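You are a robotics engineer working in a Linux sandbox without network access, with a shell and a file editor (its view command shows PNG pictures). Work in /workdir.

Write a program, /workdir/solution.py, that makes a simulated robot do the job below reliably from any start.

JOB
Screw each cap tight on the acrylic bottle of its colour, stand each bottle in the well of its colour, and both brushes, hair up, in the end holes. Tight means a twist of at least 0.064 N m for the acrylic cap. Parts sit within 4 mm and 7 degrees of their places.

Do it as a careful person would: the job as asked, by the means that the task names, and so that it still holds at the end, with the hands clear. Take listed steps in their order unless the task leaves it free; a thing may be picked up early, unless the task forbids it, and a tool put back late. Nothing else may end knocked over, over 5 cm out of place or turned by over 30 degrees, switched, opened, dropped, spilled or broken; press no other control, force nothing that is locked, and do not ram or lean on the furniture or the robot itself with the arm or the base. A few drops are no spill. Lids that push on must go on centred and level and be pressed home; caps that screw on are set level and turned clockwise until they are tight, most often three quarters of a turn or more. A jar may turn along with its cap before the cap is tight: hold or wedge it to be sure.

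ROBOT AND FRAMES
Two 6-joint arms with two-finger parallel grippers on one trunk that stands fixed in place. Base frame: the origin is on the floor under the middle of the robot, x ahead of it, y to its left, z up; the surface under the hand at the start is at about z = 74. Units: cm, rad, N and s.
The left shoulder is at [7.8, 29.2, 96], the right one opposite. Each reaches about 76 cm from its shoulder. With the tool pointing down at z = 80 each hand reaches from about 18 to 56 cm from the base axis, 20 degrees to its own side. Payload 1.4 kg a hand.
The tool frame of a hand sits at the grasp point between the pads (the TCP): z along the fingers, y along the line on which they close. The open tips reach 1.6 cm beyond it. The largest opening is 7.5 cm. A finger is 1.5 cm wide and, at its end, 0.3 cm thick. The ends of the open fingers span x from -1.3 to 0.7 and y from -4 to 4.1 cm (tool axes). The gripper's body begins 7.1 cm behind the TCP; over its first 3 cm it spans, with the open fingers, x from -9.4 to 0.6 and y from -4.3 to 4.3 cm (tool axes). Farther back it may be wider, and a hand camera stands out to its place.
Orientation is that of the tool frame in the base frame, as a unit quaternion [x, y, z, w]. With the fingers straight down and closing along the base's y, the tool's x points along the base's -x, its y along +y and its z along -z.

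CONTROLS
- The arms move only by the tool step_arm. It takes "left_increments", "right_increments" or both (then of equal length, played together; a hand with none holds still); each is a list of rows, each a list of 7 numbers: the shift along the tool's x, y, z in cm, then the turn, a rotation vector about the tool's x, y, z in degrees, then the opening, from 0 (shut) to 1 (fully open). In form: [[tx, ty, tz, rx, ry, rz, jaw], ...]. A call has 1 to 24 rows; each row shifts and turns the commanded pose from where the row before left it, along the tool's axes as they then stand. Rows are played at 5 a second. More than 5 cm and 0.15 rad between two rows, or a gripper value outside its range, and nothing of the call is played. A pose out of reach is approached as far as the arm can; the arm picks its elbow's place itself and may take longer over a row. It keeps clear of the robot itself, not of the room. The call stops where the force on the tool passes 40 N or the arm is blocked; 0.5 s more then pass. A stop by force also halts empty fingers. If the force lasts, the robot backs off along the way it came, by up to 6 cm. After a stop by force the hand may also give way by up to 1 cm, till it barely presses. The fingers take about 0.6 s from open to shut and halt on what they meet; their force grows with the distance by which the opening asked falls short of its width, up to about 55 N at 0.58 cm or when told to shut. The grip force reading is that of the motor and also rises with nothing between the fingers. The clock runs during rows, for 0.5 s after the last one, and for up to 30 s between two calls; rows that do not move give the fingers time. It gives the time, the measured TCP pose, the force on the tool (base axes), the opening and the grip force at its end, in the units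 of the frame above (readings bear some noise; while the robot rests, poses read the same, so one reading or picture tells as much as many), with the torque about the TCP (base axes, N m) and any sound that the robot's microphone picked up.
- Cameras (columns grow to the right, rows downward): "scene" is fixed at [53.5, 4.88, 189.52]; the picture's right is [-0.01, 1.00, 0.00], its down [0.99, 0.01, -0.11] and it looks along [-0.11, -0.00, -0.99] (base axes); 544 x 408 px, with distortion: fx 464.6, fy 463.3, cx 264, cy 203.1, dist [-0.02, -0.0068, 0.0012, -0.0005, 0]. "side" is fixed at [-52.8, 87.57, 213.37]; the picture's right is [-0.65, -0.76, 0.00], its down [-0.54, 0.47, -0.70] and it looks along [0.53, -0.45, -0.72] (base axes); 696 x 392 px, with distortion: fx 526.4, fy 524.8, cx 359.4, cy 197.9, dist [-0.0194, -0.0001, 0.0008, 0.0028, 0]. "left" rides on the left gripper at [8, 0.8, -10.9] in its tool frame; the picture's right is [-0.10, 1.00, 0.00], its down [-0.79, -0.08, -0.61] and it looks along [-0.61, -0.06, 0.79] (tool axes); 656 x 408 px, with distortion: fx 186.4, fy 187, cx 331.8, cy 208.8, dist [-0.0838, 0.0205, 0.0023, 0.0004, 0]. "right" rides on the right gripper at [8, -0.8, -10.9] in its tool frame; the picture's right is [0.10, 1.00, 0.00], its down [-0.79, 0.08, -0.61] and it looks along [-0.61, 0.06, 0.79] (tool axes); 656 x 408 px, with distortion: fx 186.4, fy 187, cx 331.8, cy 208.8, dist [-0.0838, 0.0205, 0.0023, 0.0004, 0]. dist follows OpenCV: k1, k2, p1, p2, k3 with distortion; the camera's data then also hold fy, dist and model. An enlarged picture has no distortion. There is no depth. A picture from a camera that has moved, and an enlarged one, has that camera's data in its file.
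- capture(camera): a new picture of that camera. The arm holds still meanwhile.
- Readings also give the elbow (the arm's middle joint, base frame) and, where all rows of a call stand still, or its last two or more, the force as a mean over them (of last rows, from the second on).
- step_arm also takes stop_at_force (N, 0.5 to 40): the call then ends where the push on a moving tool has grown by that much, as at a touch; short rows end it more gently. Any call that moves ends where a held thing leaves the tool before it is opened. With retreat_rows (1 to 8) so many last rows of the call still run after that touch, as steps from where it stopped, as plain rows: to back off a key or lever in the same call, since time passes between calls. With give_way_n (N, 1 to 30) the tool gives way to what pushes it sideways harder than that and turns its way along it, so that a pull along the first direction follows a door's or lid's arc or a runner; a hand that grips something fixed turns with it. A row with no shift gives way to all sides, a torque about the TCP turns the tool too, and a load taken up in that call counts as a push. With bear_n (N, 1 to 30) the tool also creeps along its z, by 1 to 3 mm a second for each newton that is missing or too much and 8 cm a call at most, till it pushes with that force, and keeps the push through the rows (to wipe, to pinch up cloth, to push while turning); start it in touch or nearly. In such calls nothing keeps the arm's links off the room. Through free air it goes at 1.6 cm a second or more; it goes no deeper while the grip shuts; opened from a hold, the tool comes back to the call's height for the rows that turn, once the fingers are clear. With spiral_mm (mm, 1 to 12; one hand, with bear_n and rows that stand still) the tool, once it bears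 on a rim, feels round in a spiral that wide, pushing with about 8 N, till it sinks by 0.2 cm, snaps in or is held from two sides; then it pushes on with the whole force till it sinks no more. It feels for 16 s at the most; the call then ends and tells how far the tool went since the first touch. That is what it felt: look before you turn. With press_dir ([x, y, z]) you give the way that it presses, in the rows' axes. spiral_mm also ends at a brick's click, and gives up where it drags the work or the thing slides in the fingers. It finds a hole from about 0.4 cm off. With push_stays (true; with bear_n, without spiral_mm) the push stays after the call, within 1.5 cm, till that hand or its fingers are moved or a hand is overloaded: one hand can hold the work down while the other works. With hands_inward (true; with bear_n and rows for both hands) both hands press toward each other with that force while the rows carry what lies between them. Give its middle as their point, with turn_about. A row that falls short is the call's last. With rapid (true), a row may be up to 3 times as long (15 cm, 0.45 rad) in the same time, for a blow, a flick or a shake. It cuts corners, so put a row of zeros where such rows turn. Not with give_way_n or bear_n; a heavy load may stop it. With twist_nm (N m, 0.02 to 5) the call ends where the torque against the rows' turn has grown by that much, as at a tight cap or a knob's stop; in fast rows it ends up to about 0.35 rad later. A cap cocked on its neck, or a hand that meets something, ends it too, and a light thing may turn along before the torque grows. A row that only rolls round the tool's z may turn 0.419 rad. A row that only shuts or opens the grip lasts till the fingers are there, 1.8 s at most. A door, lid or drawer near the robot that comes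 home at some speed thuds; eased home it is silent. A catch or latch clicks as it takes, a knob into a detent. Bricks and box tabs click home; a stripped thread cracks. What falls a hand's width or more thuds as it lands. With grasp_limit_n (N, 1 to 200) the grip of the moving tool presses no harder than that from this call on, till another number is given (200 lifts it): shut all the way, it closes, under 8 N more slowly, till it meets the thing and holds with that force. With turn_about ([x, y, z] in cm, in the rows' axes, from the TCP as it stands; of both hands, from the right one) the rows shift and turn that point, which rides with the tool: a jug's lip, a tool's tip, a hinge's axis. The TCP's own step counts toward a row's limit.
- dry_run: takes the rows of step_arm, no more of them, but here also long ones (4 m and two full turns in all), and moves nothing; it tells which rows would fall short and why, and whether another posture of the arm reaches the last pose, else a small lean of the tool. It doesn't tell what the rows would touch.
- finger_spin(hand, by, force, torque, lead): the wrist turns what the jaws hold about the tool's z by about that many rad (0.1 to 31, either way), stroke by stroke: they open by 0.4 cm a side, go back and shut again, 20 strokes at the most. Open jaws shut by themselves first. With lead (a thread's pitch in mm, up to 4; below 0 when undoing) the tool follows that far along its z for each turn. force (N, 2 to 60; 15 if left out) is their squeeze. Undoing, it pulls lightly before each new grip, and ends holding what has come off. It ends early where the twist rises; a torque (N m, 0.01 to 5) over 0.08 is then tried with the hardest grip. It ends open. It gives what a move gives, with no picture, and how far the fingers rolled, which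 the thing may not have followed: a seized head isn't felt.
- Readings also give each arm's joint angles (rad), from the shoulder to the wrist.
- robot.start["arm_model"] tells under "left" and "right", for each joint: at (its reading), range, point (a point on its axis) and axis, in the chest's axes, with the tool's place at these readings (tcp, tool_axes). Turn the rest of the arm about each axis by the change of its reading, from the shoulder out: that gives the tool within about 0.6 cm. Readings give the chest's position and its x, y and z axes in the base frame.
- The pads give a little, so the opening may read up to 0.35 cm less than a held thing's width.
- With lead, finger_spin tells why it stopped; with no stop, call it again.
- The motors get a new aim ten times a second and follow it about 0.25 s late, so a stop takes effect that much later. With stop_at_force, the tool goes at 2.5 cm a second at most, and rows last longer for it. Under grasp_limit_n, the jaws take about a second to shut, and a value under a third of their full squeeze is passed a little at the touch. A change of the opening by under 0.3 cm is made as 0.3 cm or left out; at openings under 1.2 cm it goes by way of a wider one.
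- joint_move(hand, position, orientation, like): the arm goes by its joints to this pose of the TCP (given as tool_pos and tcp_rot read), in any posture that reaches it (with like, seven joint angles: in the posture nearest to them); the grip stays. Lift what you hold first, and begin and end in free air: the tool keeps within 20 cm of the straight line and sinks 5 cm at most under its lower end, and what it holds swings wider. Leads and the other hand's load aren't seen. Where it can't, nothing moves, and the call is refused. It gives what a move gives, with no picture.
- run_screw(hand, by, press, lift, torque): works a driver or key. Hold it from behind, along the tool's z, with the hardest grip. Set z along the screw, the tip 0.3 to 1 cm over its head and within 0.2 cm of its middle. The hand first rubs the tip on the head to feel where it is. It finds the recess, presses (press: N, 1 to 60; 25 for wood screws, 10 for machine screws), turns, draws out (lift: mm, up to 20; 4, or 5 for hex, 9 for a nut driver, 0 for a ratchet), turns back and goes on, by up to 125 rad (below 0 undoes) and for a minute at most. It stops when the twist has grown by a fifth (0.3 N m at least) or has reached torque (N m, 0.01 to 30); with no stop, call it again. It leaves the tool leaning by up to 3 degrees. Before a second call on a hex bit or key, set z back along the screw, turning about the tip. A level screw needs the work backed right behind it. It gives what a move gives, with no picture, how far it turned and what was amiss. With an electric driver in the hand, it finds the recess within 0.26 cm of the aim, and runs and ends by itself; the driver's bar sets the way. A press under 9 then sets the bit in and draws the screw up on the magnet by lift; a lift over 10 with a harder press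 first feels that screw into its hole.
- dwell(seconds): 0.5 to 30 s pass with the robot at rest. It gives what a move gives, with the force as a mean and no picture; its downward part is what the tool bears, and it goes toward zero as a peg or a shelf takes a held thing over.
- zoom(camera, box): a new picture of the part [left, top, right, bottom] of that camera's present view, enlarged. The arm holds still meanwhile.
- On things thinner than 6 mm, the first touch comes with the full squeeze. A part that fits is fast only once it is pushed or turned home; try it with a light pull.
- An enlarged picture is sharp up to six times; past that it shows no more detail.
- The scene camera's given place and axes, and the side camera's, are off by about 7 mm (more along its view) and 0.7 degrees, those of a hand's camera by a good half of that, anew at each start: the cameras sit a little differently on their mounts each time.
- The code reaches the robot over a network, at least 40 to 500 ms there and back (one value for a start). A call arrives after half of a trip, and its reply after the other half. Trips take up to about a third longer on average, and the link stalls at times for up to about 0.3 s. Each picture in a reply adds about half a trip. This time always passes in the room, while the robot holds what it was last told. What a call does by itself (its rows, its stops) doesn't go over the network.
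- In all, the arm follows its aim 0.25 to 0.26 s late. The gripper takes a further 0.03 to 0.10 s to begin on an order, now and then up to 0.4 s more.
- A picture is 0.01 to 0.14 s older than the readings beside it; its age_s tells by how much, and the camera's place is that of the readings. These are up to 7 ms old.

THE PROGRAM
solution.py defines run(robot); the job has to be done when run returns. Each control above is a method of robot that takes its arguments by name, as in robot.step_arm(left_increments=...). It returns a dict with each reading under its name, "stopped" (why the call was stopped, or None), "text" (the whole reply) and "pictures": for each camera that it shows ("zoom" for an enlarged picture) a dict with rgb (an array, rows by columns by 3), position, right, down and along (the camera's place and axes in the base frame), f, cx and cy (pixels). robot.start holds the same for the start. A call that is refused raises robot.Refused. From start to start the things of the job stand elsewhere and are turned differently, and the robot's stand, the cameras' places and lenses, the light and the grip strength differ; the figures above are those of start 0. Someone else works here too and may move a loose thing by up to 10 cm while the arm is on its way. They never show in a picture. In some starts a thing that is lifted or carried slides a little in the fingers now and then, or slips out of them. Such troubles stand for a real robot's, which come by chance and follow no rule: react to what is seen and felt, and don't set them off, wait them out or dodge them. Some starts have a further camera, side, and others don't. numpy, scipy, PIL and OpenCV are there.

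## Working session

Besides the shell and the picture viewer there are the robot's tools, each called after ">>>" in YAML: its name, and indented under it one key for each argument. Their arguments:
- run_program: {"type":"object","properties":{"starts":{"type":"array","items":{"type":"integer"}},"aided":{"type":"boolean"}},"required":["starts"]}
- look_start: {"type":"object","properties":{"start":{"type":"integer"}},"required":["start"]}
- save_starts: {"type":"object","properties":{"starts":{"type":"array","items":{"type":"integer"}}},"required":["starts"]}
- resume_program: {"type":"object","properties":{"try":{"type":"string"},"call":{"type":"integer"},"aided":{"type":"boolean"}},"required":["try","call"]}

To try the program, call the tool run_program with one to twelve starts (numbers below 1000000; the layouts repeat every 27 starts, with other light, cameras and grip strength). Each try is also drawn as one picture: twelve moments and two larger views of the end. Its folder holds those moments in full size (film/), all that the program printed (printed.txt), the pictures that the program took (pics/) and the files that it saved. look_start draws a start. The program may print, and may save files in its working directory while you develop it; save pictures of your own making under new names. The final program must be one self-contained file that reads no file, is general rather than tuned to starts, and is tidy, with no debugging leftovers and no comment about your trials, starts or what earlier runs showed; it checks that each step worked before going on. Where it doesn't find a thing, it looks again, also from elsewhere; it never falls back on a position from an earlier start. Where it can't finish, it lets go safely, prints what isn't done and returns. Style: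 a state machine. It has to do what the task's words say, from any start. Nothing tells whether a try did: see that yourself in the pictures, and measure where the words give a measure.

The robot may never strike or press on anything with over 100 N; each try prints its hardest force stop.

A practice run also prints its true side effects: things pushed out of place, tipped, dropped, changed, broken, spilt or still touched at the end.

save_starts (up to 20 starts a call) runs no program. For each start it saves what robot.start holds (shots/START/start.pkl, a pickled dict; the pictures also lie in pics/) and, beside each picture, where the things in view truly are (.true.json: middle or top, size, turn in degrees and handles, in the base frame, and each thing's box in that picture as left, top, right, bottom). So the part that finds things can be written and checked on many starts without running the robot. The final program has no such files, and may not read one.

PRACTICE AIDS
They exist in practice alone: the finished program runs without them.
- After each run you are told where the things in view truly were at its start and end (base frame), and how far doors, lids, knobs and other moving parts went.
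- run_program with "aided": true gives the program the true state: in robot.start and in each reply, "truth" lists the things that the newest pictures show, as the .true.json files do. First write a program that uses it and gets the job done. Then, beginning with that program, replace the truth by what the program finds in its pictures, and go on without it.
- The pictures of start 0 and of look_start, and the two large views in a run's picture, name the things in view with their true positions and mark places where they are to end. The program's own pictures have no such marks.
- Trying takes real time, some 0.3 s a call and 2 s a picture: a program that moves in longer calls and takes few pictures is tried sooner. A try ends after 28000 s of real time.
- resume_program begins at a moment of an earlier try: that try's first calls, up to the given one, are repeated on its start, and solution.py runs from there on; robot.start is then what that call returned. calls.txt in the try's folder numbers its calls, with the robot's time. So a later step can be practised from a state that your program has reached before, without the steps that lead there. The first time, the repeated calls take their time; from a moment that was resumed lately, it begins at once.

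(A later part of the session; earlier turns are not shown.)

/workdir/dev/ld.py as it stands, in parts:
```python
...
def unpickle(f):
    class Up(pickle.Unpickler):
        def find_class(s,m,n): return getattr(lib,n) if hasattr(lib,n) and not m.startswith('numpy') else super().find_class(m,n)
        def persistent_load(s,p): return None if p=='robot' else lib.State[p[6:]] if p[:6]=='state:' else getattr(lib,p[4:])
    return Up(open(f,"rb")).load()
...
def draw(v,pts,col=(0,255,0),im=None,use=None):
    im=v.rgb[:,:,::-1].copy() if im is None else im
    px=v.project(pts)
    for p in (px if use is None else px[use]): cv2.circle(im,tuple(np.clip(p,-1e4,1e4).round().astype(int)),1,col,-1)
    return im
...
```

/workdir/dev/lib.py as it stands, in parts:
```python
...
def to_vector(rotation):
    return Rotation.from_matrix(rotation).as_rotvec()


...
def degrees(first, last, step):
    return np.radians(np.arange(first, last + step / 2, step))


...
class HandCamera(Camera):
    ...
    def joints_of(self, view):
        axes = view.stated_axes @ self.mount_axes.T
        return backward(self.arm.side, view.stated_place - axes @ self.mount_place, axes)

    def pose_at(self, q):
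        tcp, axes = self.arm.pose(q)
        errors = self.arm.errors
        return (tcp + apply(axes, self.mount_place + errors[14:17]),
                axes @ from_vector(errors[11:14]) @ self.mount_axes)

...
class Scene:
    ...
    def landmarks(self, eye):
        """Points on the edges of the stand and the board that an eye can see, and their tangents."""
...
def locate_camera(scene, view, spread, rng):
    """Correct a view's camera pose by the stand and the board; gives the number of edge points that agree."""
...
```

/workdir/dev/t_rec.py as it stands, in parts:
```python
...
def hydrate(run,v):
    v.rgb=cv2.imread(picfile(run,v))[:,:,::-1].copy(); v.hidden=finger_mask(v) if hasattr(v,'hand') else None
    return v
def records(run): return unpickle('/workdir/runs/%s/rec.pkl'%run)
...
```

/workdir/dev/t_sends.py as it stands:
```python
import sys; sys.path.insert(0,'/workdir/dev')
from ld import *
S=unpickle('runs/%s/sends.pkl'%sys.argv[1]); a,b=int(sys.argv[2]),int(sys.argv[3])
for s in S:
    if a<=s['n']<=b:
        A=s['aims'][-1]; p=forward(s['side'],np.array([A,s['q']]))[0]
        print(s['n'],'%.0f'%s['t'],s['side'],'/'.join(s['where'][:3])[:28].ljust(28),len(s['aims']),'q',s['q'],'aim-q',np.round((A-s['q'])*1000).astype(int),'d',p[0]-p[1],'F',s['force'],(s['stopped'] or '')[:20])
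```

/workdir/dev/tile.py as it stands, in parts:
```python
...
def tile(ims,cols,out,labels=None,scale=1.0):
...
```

View /workdir/view/a.png

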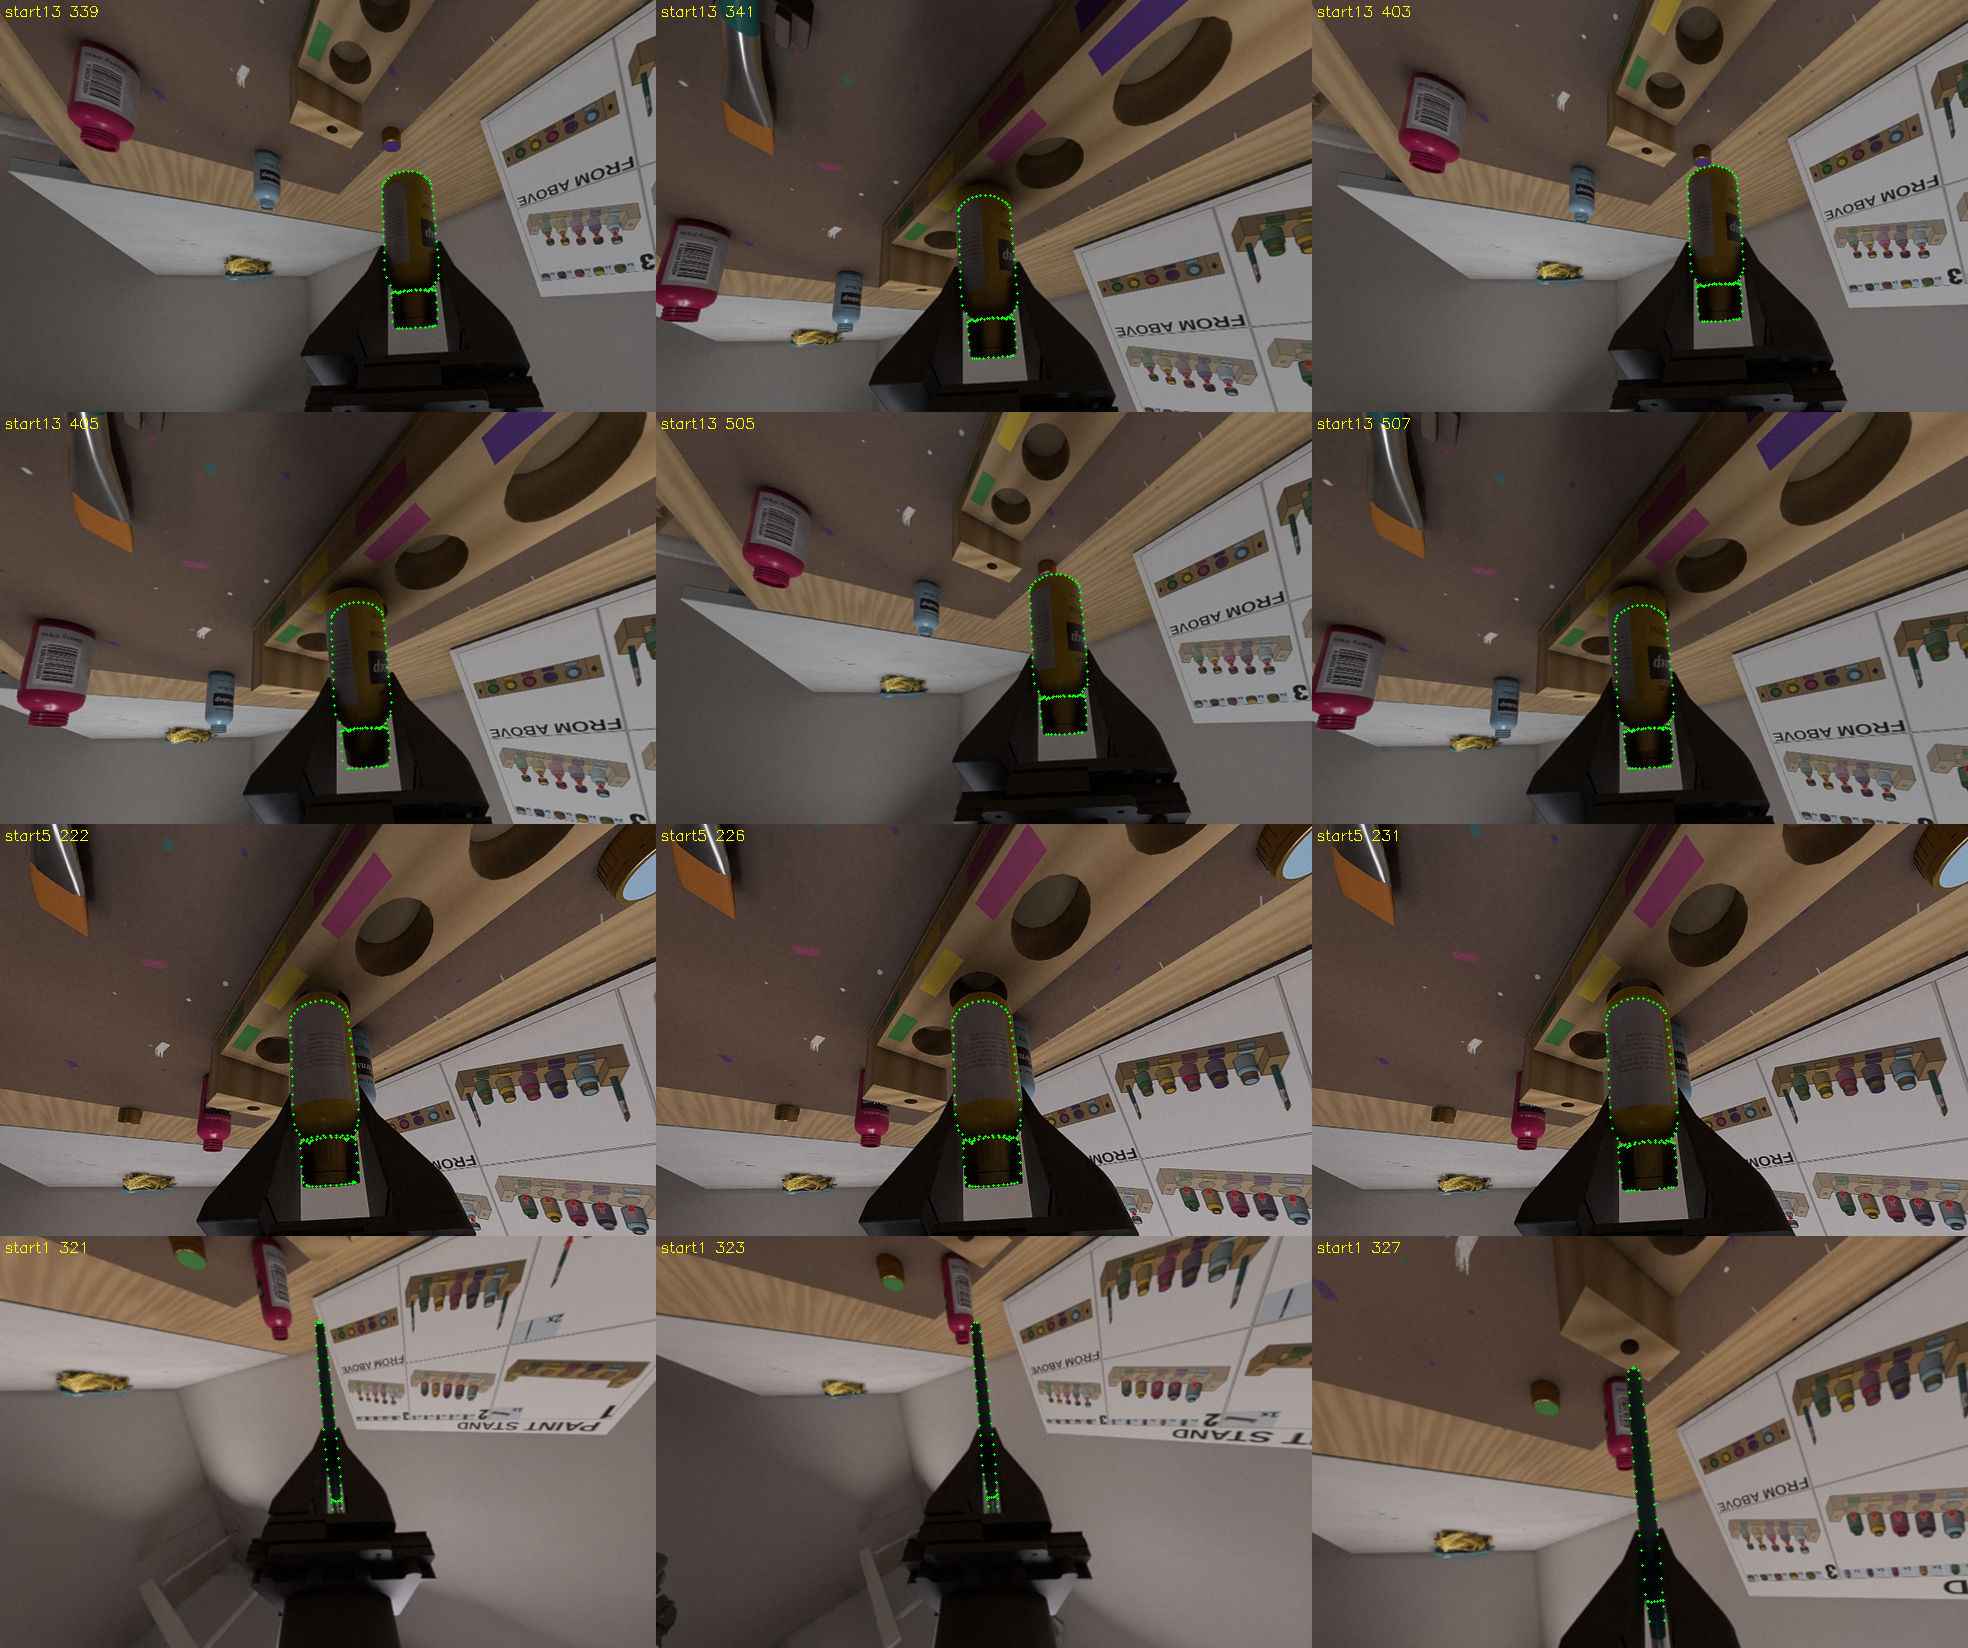

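```bash
cd /workdir && grep "cal \|^[A-Z]* call\|!!!" runs/021_start13/log.txt | cut -c1-210 | head -50; python3 dev/t_sends.py 021_start13 335 346; python3 dev/t_sends.py 021_start13 503 512
```

```text
START call 0 t 0 cpu 0 
   cal right 8 0.82 [-0.76  0.39 -0.12  2.56 -0.69 -2.09] [ 1.05  0.99 -0.4 ] [-0.31 -0.53 -0.23  0.07 -0.02] [-0.44  0.05  0.47]
   cal left 8 2.86 [ 0.17 -0.86 -0.36 -3.94 -1.75  1.26] [-1.27  0.91 -0.96] [ 0.84 -1.06 -0.15 -0.04 -0.03] [-0.06  0.17  0.1 ]
   cal left 9 2.81 [ 0.18 -0.65 -0.14 -4.33 -1.67  1.27] [-1.33  0.95 -0.71] [ 0.78 -1.06 -0.17 -0.05 -0.03] [-0.04  0.17  0.13]
   cal left 10 2.72 [ 0.2  -0.46 -0.26 -4.29 -1.62  1.26] [-1.34  0.94 -0.76] [ 0.71 -1.13 -0.17 -0.06 -0.03] [-0.05  0.15  0.04]
   cal left 11 2.90 [-0.03  0.19 -0.83 -4.46 -1.42  0.97] [-1.76  0.91 -0.34] [ 0.53 -0.9  -0.12 -0.09 -0.02] [0.03 0.15 0.23]
   cal left 12 2.82 [-0.02  0.27 -0.78 -4.61 -1.38  0.97] [-1.78  0.94 -0.22] [ 0.51 -0.86 -0.14 -0.08 -0.02] [0.03 0.14 0.25]
   cal left 13 2.75 [ 0.02  0.33 -0.58 -4.9  -1.35  1.01] [-1.8   0.99 -0.04] [ 0.51 -0.84 -0.16 -0.08 -0.02] [0.04 0.15 0.29]
   cal left 14 2.67 [ 0.03  0.36 -0.55 -4.92 -1.38  1.01] [-1.79  1.   -0.01] [ 0.51 -0.87 -0.16 -0.07 -0.02] [0.05 0.14 0.3 ]
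   cal left 15 2.58 [ 0.06  0.33 -0.53 -4.9  -1.38  1.04] [-1.76  1.   -0.06] [ 0.51 -0.88 -0.18 -0.08 -0.02] [0.03 0.14 0.27]
  !!! Trouble("the left hand's camera doesn't make out the stand") 
RECOVER call 68 t 163 cpu 6 
START call 69 t 164 cpu 6 
   cal right 8 0.84 [-0.98  0.2   0.27  2.11 -0.66 -2.1 ] [ 1.    1.04 -0.16] [-0.39 -0.34 -0.27  0.09 -0.02] [-0.42  0.05  0.51]
   cal left 8 1.33 [ 0.03  0.65 -1.54 -4.25 -1.05  0.74] [-2.12  1.07 -0.05] [ 0.26 -0.56 -0.16 -0.05 -0.02] [0.07 0.11 0.47]
SURVEY call 124 t 298 cpu 10 
   cal left 12 1.46 [ 0.29  0.07 -1.43 -3.55 -1.31  1.07] [-1.62  1.06 -0.95] [ 0.4  -0.92 -0.27 -0.08 -0.02] [-0.04  0.05  0.1 ]
   cal right 14 1.00 [-0.97  0.39  0.04  2.74 -0.72 -2.13] [ 1.14  1.13 -0.69] [-0.2  -0.83 -0.28  0.08 -0.02] [-0.46  0.04  0.32]
CHOOSE call 159 t 355 cpu 20 
PICK call 159 t 355 cpu 22 the bottle of well 2 left cost 1.40 lean 1 held 0 from [44.55 37.99 78.97] -> [47.68 28.54 74.6 ] 
PLACE call 167 t 379 cpu 22 
CHOOSE call 178 t 395 cpu 23 
PICK call 178 t 395 cpu 25 the cap of well 2 right cost 5.06 lean 15 held -15 from [ 39.78 -18.61  75.66] -> [39.52 12.62 74.6 ] 
PLACE call 189 t 421 cpu 25 
CHOOSE call 198 t 435 cpu 25 
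PICK call 198 t 435 cpu 26 the cap of well 2 left cost 1.80 lean 10 held -10 from [39.58 12.59 75.79] -> [47.38 28.5  82.99] ONTO
PLACE call 209 t 461 cpu 26 
CHOOSE call 226 t 485 cpu 27 
TIGHTEN call 226 t 485 cpu 27 the bottle of well 2
CHOOSE call 327 t 658 cpu 32 
PICK call 327 t 658 cpu 34 the bottle of well 2 left cost 2.98 lean 40 held -40 from [47.06 29.84 79.4 ] -> [53.33 -6.92 75.2 ] 
PLACE call 337 t 677 cpu 34 
  !!! Trouble('the stand is not to be seen where it should be') 
RECOVER call 341 t 685 cpu 35 
SURVEY call 357 t 708 cpu 36 
   cal left 16 1.42 [ 0.26  0.13 -1.58 -3.45 -1.3   0.98] [-1.65  1.   -0.98] [ 0.37 -0.89 -0.28 -0.08 -0.02] [-0.03  0.08  0.07]
   cal right 20 0.96 [-0.93  0.5   0.06  2.72 -0.68 -2.11] [ 1.15  1.11 -0.67] [-0.15 -0.92 -0.28  0.08 -0.02] [-0.45  0.04  0.32]
CHOOSE call 391 t 757 cpu 40 
PICK call 391 t 757 cpu 42 the bottle of well 2 left cost 3.07 lean 39 held -40 from [46.85 30.53 79.26] -> [53.33 -6.92 75.2 ] 
PLACE call 401 t 779 cpu 42 
  !!! Trouble('the stand is not to be seen where it should be') 
RECOVER call 405 t 787 cpu 43 
SURVEY call 419 t 807 cpu 43 
   cal left 20 1.38 [ 0.28  0.2  -1.19 -3.84 -1.31  1.  ] [-1.65  1.04 -0.77] [ 0.36 -0.93 -0.3  -0.09 -0.02] [-0.03  0.06  0.08]
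   cal right 24 0.97 [-0.92  0.53 -0.07  2.77 -0.71 -2.11] [ 1.14  1.11 -0.72] [-0.19 -0.89 -0.27  0.1  -0.02] [-0.44  0.04  0.28]
CHOOSE call 453 t 862 cpu 48 
PICK call 453 t 862 cpu 49 the bottle of well 2 left cost 3.95 lean 49 held -50 from [46.55 30.63 79.55] -> [53.33 -6.92 75.2 ] 
  !!! Trouble('the bottle of well 2 is not to be seen where it should be') 
RECOVER call 458 t 874 cpu 50 
SURVEY call 459 t 876 cpu 50 
335 674 1 settle/close_on/pick         3 q [ 0.03  0.42  2.2  -0.08  1.61  0.01] aim-q [ -2  -4   6 -13  -9   6] d [ 0.1 -0.1  0.1] F [-0.7 -1.2 -0.5] 
336 675 1 settle/close_on/pick         3 q [ 0.03  0.42  2.21 -0.08  1.61  0.01] aim-q [ -1  -4   5 -12  -9   6] d [ 0.15 -0.16  0.14] F [ 4.5 -1.5 -2.4] 
337 677 1 grip/close_on/pick           2 q [ 0.02  0.42  2.21 -0.08  1.6   0.01] aim-q [  1  -3   3 -14  -4   6] d [ 0.23 -0.14  0.17] F [ 3.6 -1.2  0.3] 
338 682 1 follow/move/come_over        20 q [ 0.63  1.09  0.48  1.01  1.48 -0.13] aim-q [  6  -2   5 -31  -4  -7] d [ 0.28 -0.67  0.23] F [ 8.7 -6.5  1.1] 
340 685 1 follow/move/bring            7 q [ 0.64  1.01  0.94  0.57  1.49 -0.12] aim-q [  2  16 -21  34   8  11] d [-0.34  0.23 -0.53] F [-9.   7.5  0.6] 
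343 691 1 follow/move/come_over        18 q [ 0.    0.18  1.93  0.44  1.6  -0.01] aim-q [  2 -10   1 -13   7   9] d [0.32 0.   0.49] F [ 7.4 -0.2  0.8] 
345 693 1 follow/move/come_over        3 q [ 0.01  0.12  2.06  0.29  1.6  -0.01] aim-q [  2  -9   2 -20   8  14] d [0.41 0.01 0.5 ] F [ 7.3 -0.3  0.4] 
503 948 1 grip/close_on/pick           2 q [ 0.01  0.42  2.22 -0.1   1.61 -0.  ] aim-q [ 0 -4  0 -4  3 -8] d [0.14 0.09 0.19] F [ 4.6  0.  -0.4] 
504 953 1 follow/move/come_over        20 q [ 0.64  1.08  0.51  0.98  1.48 -0.12] aim-q [ -1  10 -29  -4  -7 -10] d [ 0.4  -0.35  0.45] F [ 9.  -6.3  0.5] 
506 955 1 follow/move/bring            7 q [ 0.64  1.    0.93  0.53  1.49 -0.12] aim-q [ -3  24 -23  66   6   1] d [-0.76  0.87 -1.3 ] F [-6.7  5.8  4.4] 
509 961 1 follow/put_down_here/free_ha 21 q [ 0.64  1.11  1.06  0.24  1.47 -0.1 ] aim-q [  5 191 -16 -98  27  -5] d [-1.31  1.2  -9.6 ] F [-2.3  3.6 12.3] stopped in row 16 (l
511 965 1 follow/put_down_here/free_ha 16 q [ 0.64  1.24  1.04 -0.18  1.45 -0.07] aim-q [  3 174 -53 180  27 -24] d [ -4.53   3.83 -11.84] F [ 4.  -0.8  2.5] stopped in row 13 (l
```

```bash
cd /workdir && sed -n 336,342p runs/021_start13/calls.txt | cut -c1-200; python3 - <<'E'
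import sys; sys.path.insert(0,'/workdir/dev')
from t_rec import *
ims=[];labs=[]
run='021_start13'; R=records(run); job=unpickle('runs/%s/ck_327.pkl'%run); sc=job.scene; arm=sc.arms[0]
for c in [332,339,341,344,405,507]:
    r=[r for r in R if r['views'][0].call==c][0]; v=hydrate(run,r['views'][0])
    im=draw(v,sc.landmarks(v.place)[0]); p0,a0=v.place,v.axes
    n=locate_camera(sc,v,(0.08,2.0),np.random.default_rng(0))
    print(c,'q',arm.camera.joints_of(v),n,'shift',v.place-p0,'turn',np.degrees(to_vector(v.axes@a0.T)),'stated->model',p0-v.stated_place,np.degrees(to_vector(a0@v.stated_axes.T)))
    ims.append(draw(v,sc.landmarks(v.place)[0],(0,0,255),im) if n else im); labs.append(str(c))
tile(ims,3,'view/a.png',labs)
for v in job.worker.located[arm]:
    q=arm.camera.joints_of(v); p,a=arm.camera.pose_at(q); print(q,v.place-p,np.degrees(to_vector(v.axes@a.T)))
E
```

```text
336 675.1 s step_arm
337 677.4 s step_arm
338 682.2 s step_arm
339 682.4 s zoom
340 685.3 s step_arm
341 685.5 s zoom
342 686.8 s joint_move
332 q [ 0.04  0.28  2.28 -0.02  1.62  0.01] 32 shift [-0.13 -0.23 -0.59] turn [3.29 0.24 0.37] stated->model [ 0.53  0.61 -0.34] [-1.3  -5.69 -0.11]
339 q [ 0.63  1.08  0.5   1.    1.49 -0.12] 187 shift [ 1.   -0.71  2.86] turn [-4.27 -5.48  0.03] stated->model [-0.81 -0.24 -0.25] [-3.53 -3.9   0.01]
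341 q [ 0.64  1.01  0.95  0.58  1.49 -0.12] 299 shift [-0.75  0.79 -1.03] turn [ 1.03  1.44 -0.01] stated->model [-0.5  -0.33 -0.18] [-3.56 -3.87 -0.05]
344 q [ 0.    0.18  1.93  0.44  1.6  -0.01] 391 shift [-0.08  0.02  0.19] turn [-0.1   0.   -0.09] stated->model [ 0.14  0.59 -0.18] [-1.11 -5.73 -0.08]
405 q [ 0.63  0.99  0.95  0.48  1.48 -0.11] 0 shift [0. 0. 0.] turn [0. 0. 0.] stated->model [-0.51 -0.35  0.03] [-3.55 -3.87 -0.22]
507 q [ 0.64  1.01  0.94  0.55  1.49 -0.12] 273 shift [-1.09  1.1  -1.41] turn [1.58 2.36 0.03] stated->model [-0.53 -0.34 -0.11] [-3.57 -3.89 -0.1 ]
[0.67 0.7  1.07 0.86 1.61 0.17] [ 0.13 -0.01  0.05] [-0.   -0.06 -0.05]
[ 0.34  0.95  0.71  1.37  0.9  -1.6 ] [-0.14  0.01 -0.14] [0.05 0.03 0.07]
[0.29 0.42 1.67 0.68 1.37 1.76] [-0.19 -0.02  0.02] [-0.07 -0.15 -0.19]
[0.74 0.86 0.85 1.28 2.09 1.82] [-0.02 -0.15 -0.02] [-0.06 -0.14 -0.06]
[ 0.75  1.    0.6   1.35  1.59 -1.38] [ 0.03  0.2  -0.07] [-0.06  0.15  0.33]
[0.38 0.94 0.71 1.31 1.39 1.66] [-0.17 -0.08 -0.14] [ 0.15 -0.1  -0.06]
[ 0.39  0.73  1.16  0.83  1.07 -0.37] [ 0.11  0.08 -0.06] [0.03 0.02 0.25]
[0.77 0.49 1.56 0.65 2.13 1.18] [0.04 0.15 0.11] [0.08 0.07 0.13]
[-0.16  0.46  1.44  1.34  1.2   0.63] [-0.02  0.02  0.06] [ 0.01 -0.   -0.18]
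[0.15 0.68 1.15 1.14 1.7  1.76] [0.1  0.08 0.09] [-0.14  0.04  0.1 ]
[-0.41  0.58  1.31  1.34  1.29 -0.54] [-0.05 -0.1  -0.01] [ 0.14 -0.17 -0.11]
[ 0.02  0.77  0.97  1.24  1.71 -1.12] [-0.   -0.    0.03] [-0.56  0.07 -0.08]
```

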